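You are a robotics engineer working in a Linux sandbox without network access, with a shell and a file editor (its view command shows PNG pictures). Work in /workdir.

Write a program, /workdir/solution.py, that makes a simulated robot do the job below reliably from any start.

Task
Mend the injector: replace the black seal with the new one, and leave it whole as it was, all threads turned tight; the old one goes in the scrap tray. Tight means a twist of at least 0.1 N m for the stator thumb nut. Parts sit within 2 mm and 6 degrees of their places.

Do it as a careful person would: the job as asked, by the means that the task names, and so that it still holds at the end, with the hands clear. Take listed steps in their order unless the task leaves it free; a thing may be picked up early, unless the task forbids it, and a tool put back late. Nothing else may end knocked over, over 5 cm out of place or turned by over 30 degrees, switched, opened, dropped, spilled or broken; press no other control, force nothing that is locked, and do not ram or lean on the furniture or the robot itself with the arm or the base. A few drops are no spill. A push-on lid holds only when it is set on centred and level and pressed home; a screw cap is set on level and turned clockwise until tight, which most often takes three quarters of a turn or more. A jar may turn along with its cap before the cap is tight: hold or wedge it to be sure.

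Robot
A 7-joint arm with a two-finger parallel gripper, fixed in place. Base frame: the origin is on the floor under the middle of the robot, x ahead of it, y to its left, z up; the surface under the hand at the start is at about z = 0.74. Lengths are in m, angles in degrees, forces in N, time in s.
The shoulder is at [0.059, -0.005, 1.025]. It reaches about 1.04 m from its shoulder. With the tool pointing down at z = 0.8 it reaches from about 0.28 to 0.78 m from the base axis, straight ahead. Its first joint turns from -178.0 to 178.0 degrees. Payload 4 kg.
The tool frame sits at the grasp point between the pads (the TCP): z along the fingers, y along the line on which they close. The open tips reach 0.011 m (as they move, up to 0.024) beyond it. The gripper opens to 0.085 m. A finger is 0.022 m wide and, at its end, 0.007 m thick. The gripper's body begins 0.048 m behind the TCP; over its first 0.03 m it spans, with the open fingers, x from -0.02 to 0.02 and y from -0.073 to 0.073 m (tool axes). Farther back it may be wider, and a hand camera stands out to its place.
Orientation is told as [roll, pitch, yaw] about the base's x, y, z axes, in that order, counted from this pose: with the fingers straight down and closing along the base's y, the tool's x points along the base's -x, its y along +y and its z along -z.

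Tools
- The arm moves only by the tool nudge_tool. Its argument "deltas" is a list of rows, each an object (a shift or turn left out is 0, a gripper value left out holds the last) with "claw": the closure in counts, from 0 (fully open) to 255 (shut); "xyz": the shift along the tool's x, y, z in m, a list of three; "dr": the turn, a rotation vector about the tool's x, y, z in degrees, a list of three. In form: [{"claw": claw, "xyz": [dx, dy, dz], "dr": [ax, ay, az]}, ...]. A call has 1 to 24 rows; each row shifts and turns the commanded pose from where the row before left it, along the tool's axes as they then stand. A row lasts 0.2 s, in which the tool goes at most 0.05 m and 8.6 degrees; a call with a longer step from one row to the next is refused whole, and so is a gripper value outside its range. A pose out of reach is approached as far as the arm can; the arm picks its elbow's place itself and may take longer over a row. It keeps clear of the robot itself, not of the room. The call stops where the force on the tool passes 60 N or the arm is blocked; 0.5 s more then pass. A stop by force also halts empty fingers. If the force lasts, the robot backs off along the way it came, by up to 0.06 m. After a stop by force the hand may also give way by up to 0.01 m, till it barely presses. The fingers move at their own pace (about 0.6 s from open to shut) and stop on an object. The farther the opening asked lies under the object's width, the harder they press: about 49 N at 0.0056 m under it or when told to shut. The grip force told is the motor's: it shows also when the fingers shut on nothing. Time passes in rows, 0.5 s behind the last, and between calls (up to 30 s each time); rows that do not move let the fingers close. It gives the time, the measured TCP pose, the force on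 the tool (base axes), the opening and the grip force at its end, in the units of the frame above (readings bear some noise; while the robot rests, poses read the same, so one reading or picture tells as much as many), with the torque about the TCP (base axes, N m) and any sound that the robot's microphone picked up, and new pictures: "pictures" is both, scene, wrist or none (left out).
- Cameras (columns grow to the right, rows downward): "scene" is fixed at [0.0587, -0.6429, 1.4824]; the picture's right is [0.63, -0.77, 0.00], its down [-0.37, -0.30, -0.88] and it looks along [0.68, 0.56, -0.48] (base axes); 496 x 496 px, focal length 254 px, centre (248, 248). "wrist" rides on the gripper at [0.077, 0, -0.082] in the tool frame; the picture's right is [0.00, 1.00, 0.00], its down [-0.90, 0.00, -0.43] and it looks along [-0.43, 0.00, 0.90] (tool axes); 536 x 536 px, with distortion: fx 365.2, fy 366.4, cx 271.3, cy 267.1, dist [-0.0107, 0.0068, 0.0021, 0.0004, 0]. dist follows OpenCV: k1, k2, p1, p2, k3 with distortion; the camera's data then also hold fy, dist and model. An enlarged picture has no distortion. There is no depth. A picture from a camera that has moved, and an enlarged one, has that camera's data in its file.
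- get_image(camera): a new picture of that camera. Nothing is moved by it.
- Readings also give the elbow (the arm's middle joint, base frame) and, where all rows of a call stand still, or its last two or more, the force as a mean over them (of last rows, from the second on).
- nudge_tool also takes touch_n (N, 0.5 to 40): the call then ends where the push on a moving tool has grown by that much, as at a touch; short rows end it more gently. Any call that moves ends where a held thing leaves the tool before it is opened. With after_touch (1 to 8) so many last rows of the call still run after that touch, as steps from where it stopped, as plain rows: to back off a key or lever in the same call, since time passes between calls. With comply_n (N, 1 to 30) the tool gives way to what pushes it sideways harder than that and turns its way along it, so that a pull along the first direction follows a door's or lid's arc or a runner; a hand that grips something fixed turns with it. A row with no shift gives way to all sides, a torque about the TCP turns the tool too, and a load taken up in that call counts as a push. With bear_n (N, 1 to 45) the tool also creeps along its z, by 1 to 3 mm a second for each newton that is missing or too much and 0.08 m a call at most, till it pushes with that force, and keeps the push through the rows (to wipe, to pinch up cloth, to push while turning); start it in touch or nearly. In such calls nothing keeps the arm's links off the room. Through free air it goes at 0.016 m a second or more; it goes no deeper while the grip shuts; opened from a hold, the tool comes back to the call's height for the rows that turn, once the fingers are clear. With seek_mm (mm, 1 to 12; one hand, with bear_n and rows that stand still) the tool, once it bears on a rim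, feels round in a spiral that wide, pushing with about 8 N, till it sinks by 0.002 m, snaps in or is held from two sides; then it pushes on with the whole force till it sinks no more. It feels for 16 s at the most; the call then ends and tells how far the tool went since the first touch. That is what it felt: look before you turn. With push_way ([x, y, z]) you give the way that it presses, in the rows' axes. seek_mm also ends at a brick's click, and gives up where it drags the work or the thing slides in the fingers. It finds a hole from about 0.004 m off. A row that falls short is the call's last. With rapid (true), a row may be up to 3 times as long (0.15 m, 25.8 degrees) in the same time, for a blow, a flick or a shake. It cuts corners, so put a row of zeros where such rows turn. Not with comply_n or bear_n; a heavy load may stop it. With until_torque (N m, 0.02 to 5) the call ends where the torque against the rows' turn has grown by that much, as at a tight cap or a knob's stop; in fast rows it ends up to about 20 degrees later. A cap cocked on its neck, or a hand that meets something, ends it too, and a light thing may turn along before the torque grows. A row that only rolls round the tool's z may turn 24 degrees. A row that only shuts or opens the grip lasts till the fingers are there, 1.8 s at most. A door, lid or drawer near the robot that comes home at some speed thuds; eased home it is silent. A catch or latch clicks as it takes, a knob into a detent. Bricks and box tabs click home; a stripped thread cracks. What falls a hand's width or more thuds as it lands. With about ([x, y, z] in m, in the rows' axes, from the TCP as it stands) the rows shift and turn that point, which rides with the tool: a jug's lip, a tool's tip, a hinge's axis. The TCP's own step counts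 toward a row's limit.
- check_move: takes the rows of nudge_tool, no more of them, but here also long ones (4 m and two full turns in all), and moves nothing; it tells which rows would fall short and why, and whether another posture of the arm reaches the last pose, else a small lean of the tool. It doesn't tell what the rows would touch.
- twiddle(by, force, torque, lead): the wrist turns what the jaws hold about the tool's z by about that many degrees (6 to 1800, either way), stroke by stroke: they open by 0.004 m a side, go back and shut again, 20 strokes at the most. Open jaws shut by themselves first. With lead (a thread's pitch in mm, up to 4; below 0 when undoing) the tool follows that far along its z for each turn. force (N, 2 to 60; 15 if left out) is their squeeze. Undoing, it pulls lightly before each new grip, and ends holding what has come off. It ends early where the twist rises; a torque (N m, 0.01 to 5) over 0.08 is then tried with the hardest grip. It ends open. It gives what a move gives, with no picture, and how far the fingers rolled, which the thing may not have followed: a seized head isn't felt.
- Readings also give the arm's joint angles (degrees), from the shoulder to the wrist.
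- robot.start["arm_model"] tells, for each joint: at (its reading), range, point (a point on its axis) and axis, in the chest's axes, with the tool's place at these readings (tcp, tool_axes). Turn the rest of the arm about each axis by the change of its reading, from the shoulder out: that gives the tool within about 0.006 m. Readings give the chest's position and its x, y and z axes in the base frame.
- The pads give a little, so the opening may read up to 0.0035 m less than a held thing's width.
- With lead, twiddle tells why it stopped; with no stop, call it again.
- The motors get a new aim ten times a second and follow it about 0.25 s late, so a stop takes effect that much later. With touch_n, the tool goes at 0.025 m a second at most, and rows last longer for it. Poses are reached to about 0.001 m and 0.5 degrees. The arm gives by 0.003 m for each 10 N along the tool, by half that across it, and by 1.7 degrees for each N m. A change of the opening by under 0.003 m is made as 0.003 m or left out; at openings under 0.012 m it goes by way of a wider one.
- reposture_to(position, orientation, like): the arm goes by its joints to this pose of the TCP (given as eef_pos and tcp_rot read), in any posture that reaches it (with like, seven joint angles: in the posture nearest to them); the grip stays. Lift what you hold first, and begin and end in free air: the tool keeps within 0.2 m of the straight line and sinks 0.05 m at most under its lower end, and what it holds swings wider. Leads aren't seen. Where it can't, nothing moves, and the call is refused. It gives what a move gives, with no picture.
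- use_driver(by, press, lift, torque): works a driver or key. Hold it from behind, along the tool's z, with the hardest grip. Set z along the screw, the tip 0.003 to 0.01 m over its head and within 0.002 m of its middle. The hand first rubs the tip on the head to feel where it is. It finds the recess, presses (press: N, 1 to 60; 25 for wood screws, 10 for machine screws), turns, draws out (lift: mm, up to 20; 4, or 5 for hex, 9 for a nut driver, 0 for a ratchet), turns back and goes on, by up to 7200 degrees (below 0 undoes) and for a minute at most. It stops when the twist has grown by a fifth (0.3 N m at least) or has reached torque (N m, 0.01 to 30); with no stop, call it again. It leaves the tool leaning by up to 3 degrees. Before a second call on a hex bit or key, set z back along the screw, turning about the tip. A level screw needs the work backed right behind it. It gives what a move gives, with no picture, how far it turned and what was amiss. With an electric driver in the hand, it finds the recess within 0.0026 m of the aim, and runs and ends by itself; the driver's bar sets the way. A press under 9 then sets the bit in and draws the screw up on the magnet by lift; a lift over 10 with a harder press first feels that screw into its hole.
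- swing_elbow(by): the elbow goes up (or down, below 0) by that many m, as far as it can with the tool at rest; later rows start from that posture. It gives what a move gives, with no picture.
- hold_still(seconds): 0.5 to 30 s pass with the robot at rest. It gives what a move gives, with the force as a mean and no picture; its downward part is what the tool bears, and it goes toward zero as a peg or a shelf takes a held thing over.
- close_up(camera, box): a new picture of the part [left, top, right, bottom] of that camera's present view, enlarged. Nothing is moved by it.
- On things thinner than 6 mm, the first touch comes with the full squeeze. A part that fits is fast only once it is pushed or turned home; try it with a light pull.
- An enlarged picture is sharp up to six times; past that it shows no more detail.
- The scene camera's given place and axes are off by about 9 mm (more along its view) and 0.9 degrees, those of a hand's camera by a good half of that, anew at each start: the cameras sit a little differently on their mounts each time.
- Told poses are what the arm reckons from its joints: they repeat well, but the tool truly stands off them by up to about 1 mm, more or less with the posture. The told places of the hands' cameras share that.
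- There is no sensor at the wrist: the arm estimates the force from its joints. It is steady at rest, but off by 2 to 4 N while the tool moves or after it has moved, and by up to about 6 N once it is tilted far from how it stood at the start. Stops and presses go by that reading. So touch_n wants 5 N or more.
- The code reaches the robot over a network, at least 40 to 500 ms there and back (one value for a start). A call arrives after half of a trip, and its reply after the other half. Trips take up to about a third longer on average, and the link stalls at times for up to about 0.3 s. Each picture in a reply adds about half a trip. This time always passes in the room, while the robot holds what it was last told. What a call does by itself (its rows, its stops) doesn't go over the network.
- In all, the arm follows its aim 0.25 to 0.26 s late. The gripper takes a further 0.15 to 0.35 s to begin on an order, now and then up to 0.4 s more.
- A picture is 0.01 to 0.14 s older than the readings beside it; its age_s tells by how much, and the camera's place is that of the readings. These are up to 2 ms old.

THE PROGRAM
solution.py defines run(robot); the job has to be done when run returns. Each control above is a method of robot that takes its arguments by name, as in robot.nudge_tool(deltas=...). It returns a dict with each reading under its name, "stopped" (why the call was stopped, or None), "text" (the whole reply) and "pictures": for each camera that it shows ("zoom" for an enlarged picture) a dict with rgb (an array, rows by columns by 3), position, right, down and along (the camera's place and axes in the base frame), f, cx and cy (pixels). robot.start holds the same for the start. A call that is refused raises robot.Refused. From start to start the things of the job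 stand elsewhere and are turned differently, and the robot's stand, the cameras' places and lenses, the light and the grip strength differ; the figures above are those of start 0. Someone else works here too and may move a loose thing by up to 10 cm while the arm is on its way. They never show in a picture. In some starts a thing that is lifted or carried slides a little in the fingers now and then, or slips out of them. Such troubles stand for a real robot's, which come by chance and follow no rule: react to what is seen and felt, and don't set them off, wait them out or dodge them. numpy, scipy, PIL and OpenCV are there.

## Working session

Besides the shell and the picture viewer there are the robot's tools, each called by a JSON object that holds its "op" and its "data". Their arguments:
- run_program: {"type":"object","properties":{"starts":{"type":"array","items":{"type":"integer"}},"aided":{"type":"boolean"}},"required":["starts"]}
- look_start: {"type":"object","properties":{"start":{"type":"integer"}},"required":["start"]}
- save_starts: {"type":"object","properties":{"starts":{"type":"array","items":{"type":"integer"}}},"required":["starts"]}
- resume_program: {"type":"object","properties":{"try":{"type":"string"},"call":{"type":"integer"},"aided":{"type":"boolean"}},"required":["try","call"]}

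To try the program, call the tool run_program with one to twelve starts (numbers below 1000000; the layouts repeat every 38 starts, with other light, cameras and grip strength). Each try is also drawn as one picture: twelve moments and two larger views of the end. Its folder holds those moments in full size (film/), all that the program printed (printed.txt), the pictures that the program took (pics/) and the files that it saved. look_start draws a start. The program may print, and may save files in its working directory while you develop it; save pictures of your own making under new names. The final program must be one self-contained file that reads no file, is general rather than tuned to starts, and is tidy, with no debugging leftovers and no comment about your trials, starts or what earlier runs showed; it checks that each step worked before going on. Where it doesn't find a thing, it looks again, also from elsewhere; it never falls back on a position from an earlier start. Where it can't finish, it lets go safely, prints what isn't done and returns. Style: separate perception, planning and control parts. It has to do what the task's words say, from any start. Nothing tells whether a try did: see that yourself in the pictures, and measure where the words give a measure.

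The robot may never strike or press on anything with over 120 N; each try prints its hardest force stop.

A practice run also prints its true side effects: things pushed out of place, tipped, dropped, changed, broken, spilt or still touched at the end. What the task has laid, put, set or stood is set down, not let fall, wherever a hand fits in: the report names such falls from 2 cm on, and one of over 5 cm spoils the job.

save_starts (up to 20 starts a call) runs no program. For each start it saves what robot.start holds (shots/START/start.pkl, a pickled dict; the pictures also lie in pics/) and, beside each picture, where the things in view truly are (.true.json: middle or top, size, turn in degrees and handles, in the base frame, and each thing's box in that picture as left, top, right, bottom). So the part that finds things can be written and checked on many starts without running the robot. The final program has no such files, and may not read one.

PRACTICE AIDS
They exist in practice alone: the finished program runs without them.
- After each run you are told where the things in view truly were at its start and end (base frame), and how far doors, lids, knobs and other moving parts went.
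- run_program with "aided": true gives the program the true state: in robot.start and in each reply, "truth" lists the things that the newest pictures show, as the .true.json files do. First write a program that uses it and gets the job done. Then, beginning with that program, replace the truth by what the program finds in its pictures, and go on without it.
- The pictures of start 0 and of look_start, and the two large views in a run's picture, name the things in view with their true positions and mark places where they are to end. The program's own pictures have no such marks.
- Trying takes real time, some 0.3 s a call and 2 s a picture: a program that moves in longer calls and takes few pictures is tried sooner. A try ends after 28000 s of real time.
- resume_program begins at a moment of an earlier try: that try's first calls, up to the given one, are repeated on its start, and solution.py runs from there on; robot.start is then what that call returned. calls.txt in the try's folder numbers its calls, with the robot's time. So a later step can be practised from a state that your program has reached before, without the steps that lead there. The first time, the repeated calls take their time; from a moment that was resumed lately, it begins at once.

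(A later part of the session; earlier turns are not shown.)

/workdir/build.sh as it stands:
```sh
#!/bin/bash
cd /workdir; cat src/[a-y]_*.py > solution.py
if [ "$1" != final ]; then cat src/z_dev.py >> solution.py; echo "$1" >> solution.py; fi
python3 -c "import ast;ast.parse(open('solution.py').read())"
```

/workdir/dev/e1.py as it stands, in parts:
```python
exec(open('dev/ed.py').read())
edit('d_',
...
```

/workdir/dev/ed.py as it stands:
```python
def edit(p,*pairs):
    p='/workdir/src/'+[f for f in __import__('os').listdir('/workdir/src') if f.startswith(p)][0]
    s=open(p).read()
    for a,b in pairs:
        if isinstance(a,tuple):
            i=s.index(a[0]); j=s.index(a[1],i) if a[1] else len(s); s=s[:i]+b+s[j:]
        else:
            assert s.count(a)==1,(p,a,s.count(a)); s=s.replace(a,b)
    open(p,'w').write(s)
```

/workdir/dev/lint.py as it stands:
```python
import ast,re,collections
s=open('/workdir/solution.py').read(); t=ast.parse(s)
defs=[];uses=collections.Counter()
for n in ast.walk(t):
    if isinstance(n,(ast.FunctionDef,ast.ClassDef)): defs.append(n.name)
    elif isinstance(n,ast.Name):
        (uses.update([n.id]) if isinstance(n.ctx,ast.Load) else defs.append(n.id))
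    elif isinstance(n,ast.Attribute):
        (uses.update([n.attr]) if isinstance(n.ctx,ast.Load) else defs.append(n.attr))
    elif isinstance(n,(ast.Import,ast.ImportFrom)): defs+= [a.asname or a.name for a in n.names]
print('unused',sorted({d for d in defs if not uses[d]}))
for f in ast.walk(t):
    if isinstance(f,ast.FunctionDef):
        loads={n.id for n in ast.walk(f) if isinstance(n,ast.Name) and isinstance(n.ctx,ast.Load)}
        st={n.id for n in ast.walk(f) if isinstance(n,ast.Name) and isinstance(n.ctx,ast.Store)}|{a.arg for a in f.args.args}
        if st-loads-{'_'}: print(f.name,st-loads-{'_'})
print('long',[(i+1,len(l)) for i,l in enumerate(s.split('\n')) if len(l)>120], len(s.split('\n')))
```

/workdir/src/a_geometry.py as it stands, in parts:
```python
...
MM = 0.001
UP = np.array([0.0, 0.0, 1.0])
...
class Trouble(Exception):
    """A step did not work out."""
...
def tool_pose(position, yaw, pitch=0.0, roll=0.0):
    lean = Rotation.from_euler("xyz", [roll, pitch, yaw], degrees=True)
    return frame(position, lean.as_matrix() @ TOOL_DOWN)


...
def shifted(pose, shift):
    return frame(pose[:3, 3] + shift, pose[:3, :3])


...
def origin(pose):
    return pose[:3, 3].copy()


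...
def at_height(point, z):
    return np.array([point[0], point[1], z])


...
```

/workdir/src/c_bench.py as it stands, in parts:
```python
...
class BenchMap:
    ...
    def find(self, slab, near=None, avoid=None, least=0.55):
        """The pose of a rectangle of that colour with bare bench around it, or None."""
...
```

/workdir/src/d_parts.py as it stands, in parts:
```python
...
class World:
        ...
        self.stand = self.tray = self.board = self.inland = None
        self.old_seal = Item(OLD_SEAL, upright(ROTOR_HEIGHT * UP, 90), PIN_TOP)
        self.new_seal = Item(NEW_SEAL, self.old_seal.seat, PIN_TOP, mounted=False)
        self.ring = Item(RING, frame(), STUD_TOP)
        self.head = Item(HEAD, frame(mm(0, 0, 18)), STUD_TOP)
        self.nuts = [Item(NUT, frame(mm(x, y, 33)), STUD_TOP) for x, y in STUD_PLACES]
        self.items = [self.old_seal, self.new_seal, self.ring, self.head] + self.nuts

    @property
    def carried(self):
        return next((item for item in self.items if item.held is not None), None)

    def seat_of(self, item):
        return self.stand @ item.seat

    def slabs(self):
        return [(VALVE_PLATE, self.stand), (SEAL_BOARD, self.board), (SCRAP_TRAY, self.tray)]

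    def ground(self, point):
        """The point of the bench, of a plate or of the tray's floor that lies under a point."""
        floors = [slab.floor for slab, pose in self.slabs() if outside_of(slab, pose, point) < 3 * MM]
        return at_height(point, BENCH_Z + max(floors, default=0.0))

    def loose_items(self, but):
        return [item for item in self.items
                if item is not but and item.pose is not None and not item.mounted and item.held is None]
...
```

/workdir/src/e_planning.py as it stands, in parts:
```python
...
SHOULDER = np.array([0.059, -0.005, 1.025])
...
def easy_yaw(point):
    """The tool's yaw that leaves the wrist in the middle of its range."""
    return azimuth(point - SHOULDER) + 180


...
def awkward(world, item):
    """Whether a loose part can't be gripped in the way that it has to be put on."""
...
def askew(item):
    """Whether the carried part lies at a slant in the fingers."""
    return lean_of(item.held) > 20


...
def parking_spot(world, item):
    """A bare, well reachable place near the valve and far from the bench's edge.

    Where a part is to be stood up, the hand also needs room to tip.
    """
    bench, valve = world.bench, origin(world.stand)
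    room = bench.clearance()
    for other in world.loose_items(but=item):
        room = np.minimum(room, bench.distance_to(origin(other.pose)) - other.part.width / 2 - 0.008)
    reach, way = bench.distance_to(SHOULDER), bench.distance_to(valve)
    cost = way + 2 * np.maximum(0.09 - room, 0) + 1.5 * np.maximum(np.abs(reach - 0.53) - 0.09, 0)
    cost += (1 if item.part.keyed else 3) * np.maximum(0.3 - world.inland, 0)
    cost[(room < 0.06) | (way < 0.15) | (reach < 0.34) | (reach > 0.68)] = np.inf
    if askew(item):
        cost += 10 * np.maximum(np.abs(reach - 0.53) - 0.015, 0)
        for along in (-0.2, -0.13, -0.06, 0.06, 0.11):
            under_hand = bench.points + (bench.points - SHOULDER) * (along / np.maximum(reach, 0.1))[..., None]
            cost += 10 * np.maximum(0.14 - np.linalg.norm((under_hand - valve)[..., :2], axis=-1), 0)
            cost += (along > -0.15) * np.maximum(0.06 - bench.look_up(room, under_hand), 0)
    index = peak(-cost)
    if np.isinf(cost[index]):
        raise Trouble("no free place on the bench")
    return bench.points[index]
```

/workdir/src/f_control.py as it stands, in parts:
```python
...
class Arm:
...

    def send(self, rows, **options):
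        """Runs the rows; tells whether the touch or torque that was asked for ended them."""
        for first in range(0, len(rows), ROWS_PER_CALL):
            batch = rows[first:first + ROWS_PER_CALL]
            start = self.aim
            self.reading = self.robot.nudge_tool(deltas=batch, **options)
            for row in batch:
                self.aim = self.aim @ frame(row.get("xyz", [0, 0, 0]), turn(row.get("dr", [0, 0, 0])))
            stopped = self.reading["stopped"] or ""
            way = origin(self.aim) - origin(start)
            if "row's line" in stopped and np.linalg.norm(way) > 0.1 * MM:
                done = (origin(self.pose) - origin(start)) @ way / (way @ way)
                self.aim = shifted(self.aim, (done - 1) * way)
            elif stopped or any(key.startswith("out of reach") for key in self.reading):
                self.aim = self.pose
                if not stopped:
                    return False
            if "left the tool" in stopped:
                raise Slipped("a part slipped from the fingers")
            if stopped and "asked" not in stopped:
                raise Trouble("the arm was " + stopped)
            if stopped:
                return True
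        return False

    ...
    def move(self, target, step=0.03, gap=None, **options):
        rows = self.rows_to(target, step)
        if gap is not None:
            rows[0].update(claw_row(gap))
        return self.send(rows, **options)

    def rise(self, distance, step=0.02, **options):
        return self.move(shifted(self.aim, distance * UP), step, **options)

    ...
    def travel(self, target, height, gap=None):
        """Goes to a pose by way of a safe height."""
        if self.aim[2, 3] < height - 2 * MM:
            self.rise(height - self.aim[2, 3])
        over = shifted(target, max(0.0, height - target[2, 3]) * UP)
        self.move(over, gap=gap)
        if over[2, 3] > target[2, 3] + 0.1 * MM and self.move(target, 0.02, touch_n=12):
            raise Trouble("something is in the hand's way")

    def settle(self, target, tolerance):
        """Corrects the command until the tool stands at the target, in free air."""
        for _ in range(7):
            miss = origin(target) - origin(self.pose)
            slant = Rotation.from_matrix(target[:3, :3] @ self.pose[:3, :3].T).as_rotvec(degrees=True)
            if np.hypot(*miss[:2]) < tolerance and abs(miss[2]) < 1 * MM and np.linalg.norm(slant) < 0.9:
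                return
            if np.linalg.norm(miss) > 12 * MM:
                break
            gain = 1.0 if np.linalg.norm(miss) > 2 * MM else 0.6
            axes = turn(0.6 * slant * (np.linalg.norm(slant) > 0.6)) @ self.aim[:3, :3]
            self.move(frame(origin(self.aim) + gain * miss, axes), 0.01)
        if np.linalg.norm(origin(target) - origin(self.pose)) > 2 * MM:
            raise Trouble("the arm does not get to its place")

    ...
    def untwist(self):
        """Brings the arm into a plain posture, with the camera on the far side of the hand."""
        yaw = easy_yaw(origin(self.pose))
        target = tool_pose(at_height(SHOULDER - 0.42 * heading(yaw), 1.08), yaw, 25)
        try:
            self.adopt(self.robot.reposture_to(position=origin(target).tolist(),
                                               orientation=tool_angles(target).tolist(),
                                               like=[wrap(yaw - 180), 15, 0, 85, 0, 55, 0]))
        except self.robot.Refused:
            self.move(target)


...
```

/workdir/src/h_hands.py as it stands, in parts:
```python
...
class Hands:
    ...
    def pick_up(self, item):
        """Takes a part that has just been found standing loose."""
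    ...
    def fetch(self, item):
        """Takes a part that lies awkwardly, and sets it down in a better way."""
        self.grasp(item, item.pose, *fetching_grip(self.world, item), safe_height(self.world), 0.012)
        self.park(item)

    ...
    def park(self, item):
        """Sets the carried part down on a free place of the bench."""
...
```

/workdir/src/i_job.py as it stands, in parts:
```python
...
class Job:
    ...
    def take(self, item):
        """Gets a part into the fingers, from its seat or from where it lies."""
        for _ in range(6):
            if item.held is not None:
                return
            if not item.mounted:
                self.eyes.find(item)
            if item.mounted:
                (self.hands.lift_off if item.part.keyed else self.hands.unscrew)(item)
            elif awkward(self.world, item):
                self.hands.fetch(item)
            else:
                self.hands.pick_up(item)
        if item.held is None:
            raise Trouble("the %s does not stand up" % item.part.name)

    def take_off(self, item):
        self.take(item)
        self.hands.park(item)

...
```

```bash
cd /workdir && python3 - <<'E'
exec(open('dev/ed.py').read())
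edit('f_',
('''    def send(self, rows, **options):''','''    @property
    def flipped(self):
        """Whether the wrist has turned over, which leaves it little range."""
        return abs(self.reading["joint angles"][4]) > 100

    @property
    def fell_short(self):
        return any(key.startswith("out of reach") for key in self.reading)

    def send(self, rows, **options):'''),
('''            elif stopped or any(key.startswith("out of reach") for key in self.reading):''','''            elif stopped or self.fell_short:'''),
(('''        if self.aim[2, 3] < height - 2 * MM:''','''    def settle('''),'''        if self.flipped:
            self.untwist()
            height = self.aim[2, 3]
        if self.aim[2, 3] < height - 2 * MM:
            self.rise(height - self.aim[2, 3])
        over = shifted(target, max(0.0, height - target[2, 3]) * UP)
        self.move(over, gap=gap)
        if self.fell_short and np.linalg.norm(origin(self.pose) - origin(over)) > 5 * MM:
            self.untwist()
            raise Trouble("the arm does not get to its place")
        if over[2, 3] > target[2, 3] + 0.1 * MM and self.move(target, 0.02, touch_n=12):
            raise Trouble("something is in the hand's way")

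'''),
('''        yaw = easy_yaw(origin(self.pose))
        target = tool_pose(at_height(SHOULDER - 0.42''','''        if self.aim[2, 3] < 0.98:
            self.rise(1.0 - self.aim[2, 3])
        yaw = easy_yaw(origin(self.pose))
        target = tool_pose(at_height(SHOULDER - 0.42'''),
)
edit('e_',('cost += 10 * np.maximum(np.abs(reach - 0.53) - 0.015, 0)','cost += 30 * np.maximum(np.abs(reach - 0.548) - 0.004, 0)'))
edit('i_',(('''        for _ in range(6):
            if item.held is not None:''','''    def take_off'''),'''        for _ in range(6):
            if item.held is not None:
                if not askew(item):
                    return
                self.hands.park(item)
            if not item.mounted:
                self.eyes.find(item)
            if item.mounted:
                (self.hands.lift_off if item.part.keyed else self.hands.unscrew)(item)
            elif awkward(self.world, item):
                self.hands.fetch(item)
            else:
                self.hands.pick_up(item)
        if item.held is None:
            raise Trouble("the %s does not stand up" % item.part.name)

'''))
E
cat src/c_bench.py src/d_parts.py
```

```text
# ======================================================================================
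# Perception: the bench and the large things on it
# ======================================================================================

UNSEEN, BARE, DARK, RED, OTHER = range(5)
Slab = namedtuple("Slab", "name colour size floor top")     # heights of its middle and of its edge
VALVE_PLATE = Slab("valve's plate", DARK, mm(130, 100), *mm(22, 22))
SEAL_BOARD = Slab("new seal's board", DARK, mm(90, 90), *mm(8, 8))
SCRAP_TRAY = Slab("scrap tray", RED, mm(110, 90), *mm(4, 28))
LARGE = 0.07        # more than half the width of any of them


def outside_of(slab, pose, points):
    """How far points lie outside a slab's outline; below 0 within it."""
    return (np.abs(place(inverse(pose), points)[..., :2]) - slab.size / 2).max(-1)


def colour_classes(image):
    """Sorts colours into the bench's green, the plates' dark grey, the tray's red and others."""
    red, green, blue = np.moveaxis(image + 4.0, -1, 0)
    bare = (green > 0.985 * red) & (green > 1.22 * blue) & (green > 45)
    level = np.median(green[bare]) if bare.any() else 160.0
    classes = np.full(green.shape, OTHER, np.uint8)
    classes[(green < 0.55 * level) & (green < 1.3 * blue) & (red < 1.45 * blue)] = DARK
    classes[bare] = BARE
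    classes[(red > 1.9 * green) & (red > 1.9 * blue) & (red > 60)] = RED
    return classes


def past_fingers(view, points, gap):
    """Which points the hand's camera sees without the fingers or their load in the way."""
    local = place(inverse(view.told), points)
    sideways, low = local[..., 0] / local[..., 2], local[..., 1] / local[..., 2]
    if gap < FULL_GAP - 5 * MM:
        return low < -0.05
    return (low < 0.115) | ((np.abs(sideways) < 0.26) & (low < 0.55))


class BenchMap:
    """What lies where on the bench; later pictures overwrite earlier ones."""

    def __init__(self):
        self.grid = Grid(upright([0.3, 0.15, BENCH_Z]), 0.85, 4 * MM)
        self.points = self.grid.points()
        self.classes = np.full(self.points.shape[:2], UNSEEN, np.uint8)

    def add(self, view, gap=None, height=0.010):
        """Enters a picture; for one of the hand's camera, gap tells how the fingers stand."""
        points = self.points + height * UP
        pixels = view.project(points)
        covered = view.shows(pixels) & (True if gap is None else past_fingers(view, points, gap))
        self.classes[covered] = colour_classes(view.sample(pixels, 0.8)[covered])

    def distance_to(self, point):
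        return np.linalg.norm(self.points[..., :2] - point[:2], axis=-1)

    def look_up(self, values, points):
        """What a map of values holds at those points."""
        cells = (points - self.points[0, 0]) / self.grid.cell
        return ndimage.map_coordinates(values, [cells[..., 1], cells[..., 0]], order=0)

    def find(self, slab, near=None, avoid=None, least=0.55):
        """The pose of a rectangle of that colour with bare bench around it, or None."""
        allowed = (self.distance_to(np.zeros(3)) < 0.95) & (self.classes != UNSEEN)
        if near is not None:
            allowed &= self.distance_to(near) < 0.16
        if avoid is not None:
            allowed &= self.distance_to(avoid) > 0.08
        if not allowed.any():
            return None
        count = int(0.11 / self.grid.cell)
        window = tuple(slice(max(0, i.min() - count), i.max() + count) for i in np.nonzero(allowed))
        coloured, bare, other = (1.0 * (self.classes[window] == c) for c in (slab.colour, BARE, OTHER))
        around = Grid(frame(), count * self.grid.cell, self.grid.cell).local
        best_score, best_pose = least, None
        for yaw in range(0, 90 if slab.size[0] == slab.size[1] else 180, 10):
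            outside = outside_of(slab, upright([0, 0, 0], yaw), around)
            inner = (outside < -2 * MM) & (outside > -16 * MM)
            outer = (outside > 4 * MM) & (outside < 18 * MM)
            filled = np.maximum(correlate(coloured + 0.5 * other - 0.5 * bare, inner / inner.sum()), 0)
            score = filled * (0.4 + 0.6 * correlate(bare - coloured, outer / outer.sum())) * allowed[window]
            index = peak(score)
            if score[index] > best_score:
                best_score, best_pose = score[index], upright(self.points[window][index], yaw)
        return best_pose

    def share(self, colour, point, inner, outer):
        """How much of a ring around a point has that colour."""
        distance = self.distance_to(point)
        return np.mean(self.classes[(distance >= inner) & (distance <= outer)] == colour)

    def clearance(self):
        """For each cell, how far it is to anything but bare bench."""
        taken = ndimage.binary_opening(self.classes != BARE, np.ones((2, 2)))
        return ndimage.distance_transform_edt(~taken) * self.grid.cell

    def inland(self, other):
        """For each cell, how far it is to the bench's edge or to anything large, by this map and another."""
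        bare = ndimage.binary_opening((self.classes == BARE) | (other.classes == BARE), np.ones((5, 5)))
        beyond = ndimage.distance_transform_edt(~bare) * self.grid.cell > LARGE
        return ndimage.distance_transform_edt(~beyond) * self.grid.cell - LARGE

    def spots(self, near, within):
        """Places that cover whatever lies on the bench near a point, small and near things first."""
        taken = ndimage.binary_opening(self.classes > BARE, np.ones((2, 2)))
        labels = ndimage.label(taken)[0]
        area = np.bincount(labels.ravel())[labels] * self.grid.cell ** 2
        cost = self.distance_to(near) + 10 * area
        left = taken & (area < 0.04) & (self.distance_to(near) < within)
        while left.any():
            first = peak(-np.where(left, cost, np.inf))
            spot = self.points[left & (self.distance_to(self.points[first]) < 0.035)].mean(0)
            left &= self.distance_to(spot) > 0.036
            yield spot


# ======================================================================================
# Perception: the parts of the valve
# ======================================================================================

def rim(radius, z, near=False):
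    return [Edge(mm(0, 0, z), radius * MM, False, near)]


def circles(radius, z, places, dark=False):
    return [Edge(mm(x, y, z), radius * MM, dark) for x, y in places]


def moved(edges, pose):
    return [edge._replace(middle=place(pose, edge.middle)) for edge in edges]


# A part's frame lies in the middle of its underside, with x along the line of its two holes.
# face: the edges that show when it is mounted; edges: those of the loose part; back: those that
# it shows upside down, with heights over the ground; foot: its lowest point; tips: how high up
# its side the fingertips should end; keyed: whether its turn matters. The stand's frame lies on
# top of the valve's body, with x along the line of the studs.
Part = namedtuple("Part", "name face edges back width height foot tips keyed")
STUD_PLACES = [(-21, 0), (21, 0)]
PIN_PLACES = [(-8, 0), (8, 0)]
PORT_PLACES = [(5.3, 5.3), (5.3, -5.3), (-5.3, 5.3), (-5.3, -5.3)]

HEAD_FACE = circles(2.0, 18, PORT_PLACES, dark=True) + rim(12.0, 18) + rim(27.5, 15)
RING_FACE = rim(10.1, 18) + rim(27.5, 18)
SEAL_FACE = circles(2.0, 9, PIN_PLACES, dark=True) + rim(12.5, 9)
NUT_FACE = rim(2.84, 22)
HEAD_BACK = circles(4.35, 18, STUD_PLACES) + rim(8.4, 21) + rim(27.5, 18) + rim(27.5, 3, True)
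RING_BACK = circles(4.35, 18, STUD_PLACES) + rim(14.7, 18) + rim(27.5, 18) + rim(27.5, 0, True)
SEAL_BACK = circles(3.27, 9, PIN_PLACES) + rim(12.5, 9) + rim(12.5, 0, True)
NUT_BACK = rim(2.84, 21) + rim(3.9, 22) + rim(5.5, 22)
BODY_FACE = rim(27.0, 0) + rim(27.5, -0.5)
ROTOR_FACE = rim(11.2, 6) + rim(12.2, 5.4) + circles(0.6, 11, [(0, -8), (0, 8)])
STUD_FACE = rim(1.5, 8) + rim(2.5, 7)

HEAD = Part("stator head", HEAD_FACE, HEAD_FACE + circles(3.0, 15, STUD_PLACES) + rim(27.5, 0, True),
            HEAD_BACK, *mm(55, 18, -3, 3), True)
RING = Part("stator ring", RING_FACE, RING_FACE + circles(3.0, 18, STUD_PLACES) + rim(27.5, 0, True),
            RING_BACK, *mm(55, 18, 0, 3), True)
NEW_SEAL = Part("new seal", SEAL_FACE, SEAL_FACE + rim(12.5, 0, True), SEAL_BACK, *mm(25, 9, 0, -3), True)
OLD_SEAL = NEW_SEAL._replace(name="black seal", back=None, tips=-2 * MM)      # may lie either way up
NUT = Part("thumb nut", NUT_FACE, NUT_FACE + rim(8.5, 21) + rim(5.5, 0, True), NUT_BACK,
           *mm(17, 22, 0, 2), False)
KNURL = mm(0, 0, 16)

BODY_Z = BENCH_Z + 62 * MM
PEDESTAL_Z = BENCH_Z + 15 * MM
ROTOR_HEIGHT, PIN_TOP, STUD_TOP, VALVE_TOP = mm(6, 11, 41, 55)


def footing(part, pose):
    """The point under a part's middle that is as low as the part reaches."""
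    ends = place(pose, [part.foot * UP, part.height * UP])
    return at_height(ends.mean(0), ends[:, 2].min() - part.width / 2 * np.hypot(*pose[2, :2]))


def fallen(pose):
    return tilt_of(pose) > 45


def on_its_side(pose):
    return 45 < tilt_of(pose) < 135


class Item:
    """One part: its seat in the stand's frame, and where it is now."""

    def __init__(self, part, seat, entry, mounted=True):
        self.part, self.seat, self.mounted = part, seat, mounted
        self.entry = entry - seat[2, 3]     # how far it slides over its pins or studs
        self.pose = None                    # where it was last seen lying loose
        self.laid = None                    # where it was laid to be stood up
        self.held = None                    # its pose in the tool's frame while it is carried
        self.balked = []                    # the tool's yaws at which the fingers did not get to it
        self.undone = 0.0                   # how far a nut is turned back from tight


class World:
    """What is known of the bench and the things of the job."""

    def __init__(self):
        self.bench = BenchMap()
        self.stand = self.tray = self.board = self.inland = None
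        self.old_seal = Item(OLD_SEAL, upright(ROTOR_HEIGHT * UP, 90), PIN_TOP)
        self.new_seal = Item(NEW_SEAL, self.old_seal.seat, PIN_TOP, mounted=False)
        self.ring = Item(RING, frame(), STUD_TOP)
        self.head = Item(HEAD, frame(mm(0, 0, 18)), STUD_TOP)
        self.nuts = [Item(NUT, frame(mm(x, y, 33)), STUD_TOP) for x, y in STUD_PLACES]
        self.items = [self.old_seal, self.new_seal, self.ring, self.head] + self.nuts

    @property
    def carried(self):
        return next((item for item in self.items if item.held is not None), None)

    def seat_of(self, item):
        return self.stand @ item.seat

    def slabs(self):
        return [(VALVE_PLATE, self.stand), (SEAL_BOARD, self.board), (SCRAP_TRAY, self.tray)]

    def ground(self, point):
        """The point of the bench, of a plate or of the tray's floor that lies under a point."""
        floors = [slab.floor for slab, pose in self.slabs() if outside_of(slab, pose, point) < 3 * MM]
        return at_height(point, BENCH_Z + max(floors, default=0.0))

    def loose_items(self, but):
        return [item for item in self.items
                if item is not but and item.pose is not None and not item.mounted and item.held is None]

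    def is_another(self, item, pose):
        """Whether something seen at a pose lies where another part is known to be."""
        others = ([(other.part, other.pose) for other in self.loose_items(but=item)]
                  + [(NUT, self.seat_of(nut)) for nut in self.nuts if nut.mounted])
        return any(apart(footing(item.part, pose), footing(part, at)) < 0.6 * part.width for part, at in others)

    def stud_faces(self):
        return [NUT_FACE if nut.mounted else STUD_FACE for nut in self.nuts]

    def valve_edges(self):
        """The edges that the valve shows from above, as it is assembled now."""
        stack = [item for item in (self.old_seal, self.new_seal, self.ring, self.head) if item.mounted]
        edges = moved(stack[-1].part.face, stack[-1].seat) if stack else ROTOR_FACE
        studs = [moved(face, nut.seat)[0] for face, nut in zip(self.stud_faces(), self.nuts)]
        return edges + ([] if self.ring.mounted else BODY_FACE) + studs


def locate(view, edges, guesses, spread, freedom=STANDING, yaw_spread=0, least=0.33):
    """The pose of a thing with those edges near one of the guesses, or None if the picture doesn't show it."""
    guesses = np.reshape(guesses, (-1, 4, 4))
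    cell = max(0.25 * MM, spread / 120, 0.9 * view.pixel_size(origin(guesses[0])))
    yaws = np.arange(-yaw_spread, yaw_spread + 0.1, 3.0)
    tries = [search_edges(view, edges, guess, spread, yaws, cell) for guess in guesses]
    pose, score = max(tries, key=lambda found: found[1])
    fit = fit_edges(view, edges, pose, freedom * [1, 1, 1, 1, 1, yaw_spread > 0], max(0.8 * MM, 2 * cell))
    support = max(fit.support.mean(), fit.support[[not edge.near for edge in edges]].mean())
    return fit.pose if (score > least and support > 0.52) or score > least + 0.4 or support > 0.88 else None


def locate_stand(view, world, guess, spread, yaw_spread):
    """The stand's pose; the studs have the last word, since the parts on them have some play."""
    stand = locate(view, world.valve_edges(), guess, spread, SLIDING, yaw_spread)
    if stand is None:
        return None
    studs = []
    for face, nut in zip(world.stud_faces(), world.nuts):
        pose, score = search_edges(view, face, stand @ nut.seat, 1.5 * MM, [0], 0.1 * MM)
        if score < 0.35:
            return stand
        studs.append(origin(fit_edges(view, face, pose, SLIDING * [1, 1, 0, 0, 0, 0], 0.3 * MM).pose))
    if abs(apart(*studs) - apart(*STUD_PLACES) * MM) > 0.6 * MM:
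        return stand
    return upright(at_height(np.mean(studs, axis=0), stand[2, 3]), azimuth(studs[1] - studs[0]))


def locate_loose(view, world, part, guess, spread, yaw_spread):
    """The pose of a part on level ground near the guess, or None. It may be upside down, a nut also on its side."""
    foot = footing(part, guess)
    ground = world.ground(foot)
    heights = np.unique(np.round([BENCH_Z, ground[2]] + [foot[2]] * part.keyed, 3))

    def standing(edges, lowest, least):
        guesses = [upright(at_height(ground, z - lowest), yaw_of(guess)) for z in heights]
        freedom = STANDING if part.keyed else SLIDING
        return locate(view, edges, guesses, spread, freedom, yaw_spread * part.keyed, least)

    pose = standing(part.back, 0.0, 0.66) if part.back else None
    if pose is not None:
        pose = pose @ frame(part.height * UP, turn([180, 0, 0]))
    else:
        pose = standing(part.edges, part.foot, 0.45 if part.keyed else 0.6)
    if part.keyed:
        return pose
    if pose is None:
        pose = locate_lying_nut(view, ground + NUT.width / 2 * UP, spread + 6 * MM)
    if pose is None:
        return None
    sight, foot = origin(pose) - origin(view.pose), footing(NUT, pose)
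    return shifted(pose, sight / sight[2] * (world.ground(foot)[2] - foot[2]))


def slides_of(part, tool, held):
    """Poses that a part may have slid into between the pads."""
    if part.keyed:
        return levels(tool @ held, mm(-12, -8, -4, 4))
    middle = place(held, KNURL)
    return [tool @ frame(middle + depth * UP, turn([0, tilt, 0])) @ shifted(held, -middle)
            for tilt in range(-45, 46, 15) for depth in mm(-18, -9, 0, 9)]


def locate_lying_nut(view, point, spread):
    """The pose of a nut on its side, with the knurl's middle near a point, or None.

    It shows from above by the arcs at the ends of neck and knurl, and by stripes along its axis.
    """
    grid = Grid(upright(point), spread + 20 * MM, 0.3 * MM)
    directions = edge_directions(gradients(*grid.paint(view)))
    allowed = np.linalg.norm(grid.local, axis=-1) <= spread
    grain = ndimage.gaussian_filter(directions, 3 * MM / grid.cell)[allowed]
    stripe_yaws = np.degrees(np.angle(-grain[np.abs(grain) > 0.45])) / 2
    ways = np.array([heading(angle) for angle in np.linspace(115, 245, 33)])
    ends = [(5.5, 0), (5.5, 10), (8.5, 10.5), (8.5, 21.5)]
    sides = [(5.5, 3), (5.5, 7), (8.5, 13), (8.5, 15), (8.5, 17), (8.5, 19)]
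    points = np.vstack([radius * ways + z * UP for radius, z in ends + sides]) * MM
    tangents = np.vstack([np.cross(UP, ways)] * len(ends) + [np.tile(UP, (len(ways), 1))] * len(sides))
    best_score, best_pose = 0.45, None
    for yaw in range(0, 360, 5):
        if not (np.abs(wrap(stripe_yaws - yaw, 180)) < 4).any():
            continue
        pose = frame(axes=turn([0, 0, yaw]) @ turn([0, 90, 0])) @ frame(-KNURL)
        score = allowed * stroke_scores(view, grid, directions, place(pose, points), tangents @ pose[:3, :3].T)
        index = peak(score)
        if score[index] > best_score:
            best_score, best_pose = score[index], shifted(pose, grid.point(index))
    return best_pose


def calibrate_camera(sightings):
    """The true place of the camera on its mount, from views of the stand.

    Each sighting is a view and the stand's pose as fitted in it. Returns the correction
    to the told camera pose, the stand's pose, and the largest remaining miss.
    """
    marks = mm([25, 0, 33], [-25, 0, 33], [0, 25, 33], [0, -25, 33])
    first = sightings[0][1]
    seen = [(view.told, place(inverse(view.pose) @ pose, marks)) for view, pose in sightings]

    def unpack(x):
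        return frame(x[:3] * MM, turn(x[3:6])), upright(origin(first) + x[6:9] * MM, yaw_of(first) + x[9])

    def misses(x):
        correction, stand = unpack(x)
        return np.array([place(told @ correction, local) - place(stand, marks) for told, local in seen]) / MM

    def costs(x):
        return np.r_[misses(x).ravel() / 0.3, x[:3] / 6, x[3:6] / 0.6, (unpack(x)[1][2, 3] - BODY_Z) / (0.7 * MM)]

    best = least_squares(costs, np.zeros(10)).x
    return *unpack(best), np.abs(misses(best)).max() * MM
```

```bash
cd /workdir && cat src/b_vision.py
```

```text
# ======================================================================================
# Perception: pictures, maps and edges
# ======================================================================================

class View:
    """A picture with the pose and lens of its camera."""

    def __init__(self, picture, correction=np.eye(4), bias=np.zeros(3)):
        axes = np.column_stack([picture["right"], picture["down"], picture["along"]])
        self.told = frame(np.asarray(picture["position"]) - bias,
                          Rotation.from_matrix(axes).as_matrix())
        self.pose = self.told @ correction
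        self.rgb = np.asarray(picture["rgb"], np.float32)
        self.focal = np.array([picture["f"], picture.get("fy", picture["f"])])
        self.centre = np.array([picture["cx"], picture["cy"]]) - 0.5
        self.dist = picture.get("dist")

    def project(self, points, pose=None):
        pose = self.pose if pose is None else pose
        local = (np.asarray(points, float) - pose[:3, 3]) @ pose[:3, :3]
        flat = np.clip(local[..., :2] / np.maximum(local[..., 2:], 1e-4), -3, 3)
        if self.dist is not None:
            k1, k2, p1, p2 = self.dist[:4]
            x, y = flat[..., 0], flat[..., 1]
            r2 = x * x + y * y
            gain = 1 + k1 * r2 + k2 * r2 * r2
            flat = np.stack([x * gain + 2 * p1 * x * y + p2 * (r2 + 2 * x * x),
                             y * gain + 2 * p2 * x * y + p1 * (r2 + 2 * y * y)], -1)
        return flat * self.focal + self.centre

    def pixel_size(self, point):
        return (point - origin(self.pose)) @ self.pose[:3, 2] / self.focal[0]

    def shows(self, pixels, margin=1):
        height, width = self.rgb.shape[:2]
        return ((pixels >= margin) & (pixels < np.array([width, height]) - 1 - margin)).all(-1)

    def sample(self, pixels, blur=0.0):
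        image = cv2.GaussianBlur(self.rgb, (0, 0), blur) if blur > 0.3 else self.rgb
        return cv2.remap(image, pixels.astype(np.float32), None, cv2.INTER_LINEAR,
                         borderMode=cv2.BORDER_REPLICATE)


class Grid:
    """A square of cells in the x-y plane of a pose; rows run along y, columns along x."""

    def __init__(self, pose, half, cell):
        self.pose, self.cell, self.count = pose, cell, int(round(half / cell))
        steps = np.arange(-self.count, self.count + 1) * cell
        x, y = np.meshgrid(steps, steps)
        self.local = np.stack([x, y, np.zeros_like(x)], -1)

    def points(self, height=0.0):
        return place(self.pose, self.local + height * UP)

    def point(self, index):
        return place(self.pose, self.local[tuple(index)])

    def paint(self, view, height=0.0):
        """The picture laid onto the plane, and which cells it covers."""
        pixels = view.project(self.points(height))
        blur = 0.4 * self.cell / abs(view.pixel_size(origin(self.pose)))
        return view.sample(pixels, min(blur, 4.0)), view.shows(pixels)


def peak(score):
    return np.unravel_index(np.argmax(score), score.shape)


def correlate(image, kernel):
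    """Slides a kernel over an image; complex values count as directions."""
    kind = np.complex64 if np.iscomplexobj(image) else np.float32
    return signal.fftconvolve(image.astype(kind), kernel[::-1, ::-1].conj().astype(kind), "same").real


# A circular edge of a part: its middle and radius in the part's frame; "dark" where it is
# darker inside; "near" where only the side that faces the camera can be seen.
Edge = namedtuple("Edge", "middle radius dark near", defaults=(False, False))


def gradients(image, covered):
    """The slope of each colour, as complex numbers."""
    smooth = np.log(cv2.GaussianBlur(image, (0, 0), 1.1) + 12.0)
    return (cv2.Sobel(smooth, cv2.CV_32F, 1, 0) + 1j * cv2.Sobel(smooth, cv2.CV_32F, 0, 1)) / 8 * covered[..., None]


def edge_directions(slopes):
    """Twice the angle across the picture's edges, fading where there are none."""
    return (slopes ** 2).mean(-1) / ((np.abs(slopes) ** 2).mean(-1) + 0.015 ** 2)


def circle_scores(slopes, radius, dark):
    """For each cell, how well a circle of that many cells around it lies on edges (0 to 1)."""
    span = np.arange(-int(radius + 3), int(radius + 3) + 1)
    x, y = np.meshgrid(span, span)
    band = np.exp(-0.5 * ((np.hypot(x, y) - radius) / 0.7) ** 2)
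    outward = np.exp(1j * np.arctan2(y, x))
    if dark:
        grey = slopes.mean(-1)
        return correlate(grey / (np.abs(grey) + 0.04), band * outward / band.sum())
    return correlate(edge_directions(slopes), band * outward ** 2 / band.sum())


def stroke_scores(view, grid, directions, points, tangents):
    """For each cell, how well short lines near the grid's middle lie on edges when moved there."""
    eye = place(inverse(grid.pose), origin(view.pose))

    def flatten(local):
        return (eye + (local - eye) * eye[2] / (eye[2] - local[:, 2:])) @ [1, 1j, 0] / grid.cell

    cells = flatten(points)
    across = np.exp(1j * np.angle(1j * (flatten(points + 1e-4 * tangents) - cells)))
    half = int(np.abs(cells).max()) + 1
    kernel = np.zeros((2 * half + 1, 2 * half + 1), complex)
    np.add.at(kernel, tuple(np.round([cells.imag, cells.real]).astype(int) + half), across ** 2 / len(points))
    return correlate(directions, kernel)


def search_edges(view, edges, guess, spread, yaws, cell):
    """The pose in the guess's plane, within spread, at which the edges match best; its score."""
    edges = [edge for edge in edges if not edge.near]
    extent = max(np.hypot(*edge.middle[:2]) + edge.radius for edge in edges)
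    grid = Grid(guess, spread + extent + 4 * cell, cell)
    maps = {}
    for edge in edges:
        key = (edge.middle[2], edge.radius, edge.dark)
        if key not in maps:
            maps[key] = circle_scores(gradients(*grid.paint(view, edge.middle[2])), edge.radius / cell, edge.dark)
    allowed = np.linalg.norm(grid.local, axis=-1) <= spread + cell
    best_score, best_pose = -np.inf, guess
    for yaw in yaws:
        total = 0.0
        for edge in edges:
            dx, dy, _ = turn([0, 0, yaw]) @ edge.middle / cell
            scores = maps[edge.middle[2], edge.radius, edge.dark]
            total = total + cv2.warpAffine(scores, np.float32([[1, 0, -dx], [0, 1, -dy]]), scores.shape)
        total = np.where(allowed, total / len(edges), -1.0)
        index = peak(total)
        if total[index] > best_score:
            best_score, best_pose = float(total[index]), guess @ upright(grid.local[index], yaw)
    return best_pose, best_score


def edge_points(view, edges, pose):
    """Points along the edges in the part's frame: place, outward way, and number of their edge."""
    eye = place(inverse(pose), origin(view.pose))
    points, outward, owner = [], [], []
    for number, edge in enumerate(edges):
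        count = int(np.clip(edge.radius / MM * 6, 28, 120))
        ways = np.array([heading(angle) for angle in np.arange(count) * 360 / count])
        rim = edge.middle + edge.radius * ways
        sight = (eye - rim) / np.linalg.norm(eye - rim, axis=1, keepdims=True)
        keep = (sight * ways).sum(1) > 0.1 if edge.near else np.ones(count, bool)
        points.append(rim[keep])
        outward.append(ways[keep])
        owner.append(np.full(keep.sum(), number))
    return np.vstack(points), np.vstack(outward), np.concatenate(owner)


def trace_edges(view, pose, points, outward, dark, reach):
    """Finds the edge across each point, within reach: its pixel, its normal and its weight."""
    pixels = view.project(place(pose, points))
    along = view.project(place(pose, points + 1e-4 * np.cross(UP, outward))) - pixels
    normals = along[:, ::-1] * [1, -1] / np.maximum(np.linalg.norm(along, axis=1, keepdims=True), 1e-9)
    away = view.project(place(pose, points + 1e-4 * outward)) - pixels
    normals *= np.where((normals * away).sum(1) < 0, -1, 1)[:, None]
    width = max(2.5, reach / view.pixel_size(origin(pose)))
    offsets = np.arange(-np.ceil(width) - 2, np.ceil(width) + 2.1, 0.5)
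    profiles = view.sample(pixels[:, None] + offsets[:, None] * normals[:, None], 1.0)
    slope = np.gradient(profiles, 0.5, axis=1)
    strength = np.where(dark[:, None], np.maximum(slope.mean(-1), 0), np.sqrt((slope ** 2).mean(-1)))
    contrast = strength / (profiles.mean(-1) + 25)
    inner = strength[:, 1:-1]
    crest = (inner >= strength[:, :-2]) & (inner > strength[:, 2:]) & (np.abs(offsets[1:-1]) <= width)
    merit = np.tanh(contrast[:, 1:-1] / 0.06) * crest * np.exp(-0.7 * (offsets[1:-1] / width) ** 2)
    rows, best = np.arange(len(points)), merit.argmax(1) + 1
    before, at, after = (strength[rows, best + k] for k in (-1, 0, 1))
    exact = offsets[best] + 0.25 * np.clip((after - before) / (2 * at - before - after + 1e-6), -1, 1)
    weights = np.clip((contrast[rows, best] - 0.008) / 0.025, 0, 1) * (merit.max(1) > 0)
    return pixels + exact[:, None] * normals, normals, weights * view.shows(pixels, 3)


Fit = namedtuple("Fit", "pose support")
SLIDING = np.array([10 * MM, 10 * MM, 0.0, 0.0, 0.0, 20.0])
STANDING = np.array([10 * MM, 10 * MM, 3 * MM, 0.0, 0.0, 20.0])
FLOATING = np.array([10 * MM, 10 * MM, 10 * MM, 10.0, 10.0, 20.0])


def fit_edges(view, edges, guess, freedom, reach=0.8 * MM):
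    """Refines a pose until the part's edges lie on those of the picture.

    freedom tells how far the pose may be off along and about its own axes. The support is
    the share of each edge that was found where the fitted pose puts it.
    """
    def posed(values):
        step = np.zeros(6)
        step[freedom > 0] = values * freedom[freedom > 0]
        return guess @ frame(step[:3], turn(step[3:]))

    values = np.zeros((freedom > 0).sum())
    size = view.pixel_size(origin(guess))
    for width in reach * np.array([1.0, 1.0, 0.6, 0.4, 0.3]):
        points, outward, owner = edge_points(view, edges, posed(values))
        dark = np.array([edge.dark for edge in edges])[owner]
        found, normals, weights = trace_edges(view, posed(values), points, outward, dark, width)

        def misses(trial):
            return ((view.project(place(posed(trial), points)) - found) * normals).sum(1)

        scale = max(0.5, 0.25 * width / size)
        for _ in range(5):
            miss = misses(values)
            slopes = np.column_stack([(misses(values + 1e-4 * unit) - miss) / 1e-4
                                      for unit in np.eye(len(values))])
            trust = weights / (1 + (miss / scale) ** 2) ** 2 / 4
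            values = values - np.linalg.solve(slopes.T @ (trust[:, None] * slopes) + np.eye(len(values)),
                                              slopes.T @ (trust * miss) + values)
    good = weights * (np.abs(misses(values)) < max(1.2, 0.12 * MM / size))
    support = np.array([good[owner == n].sum() / max(1, (owner == n).sum()) for n in range(len(edges))])
    return Fit(posed(values), support)
```

```bash
cd /workdir && ./build.sh final && python3 dev/lint.py; wc -l solution.py; grep -n "truth\|open(" solution.py; python3 -c "import ast;ast.parse(open('solution.py').read())"
```

```text
unused ['_', '__init__']
long [] 1696
1695 solution.py
```

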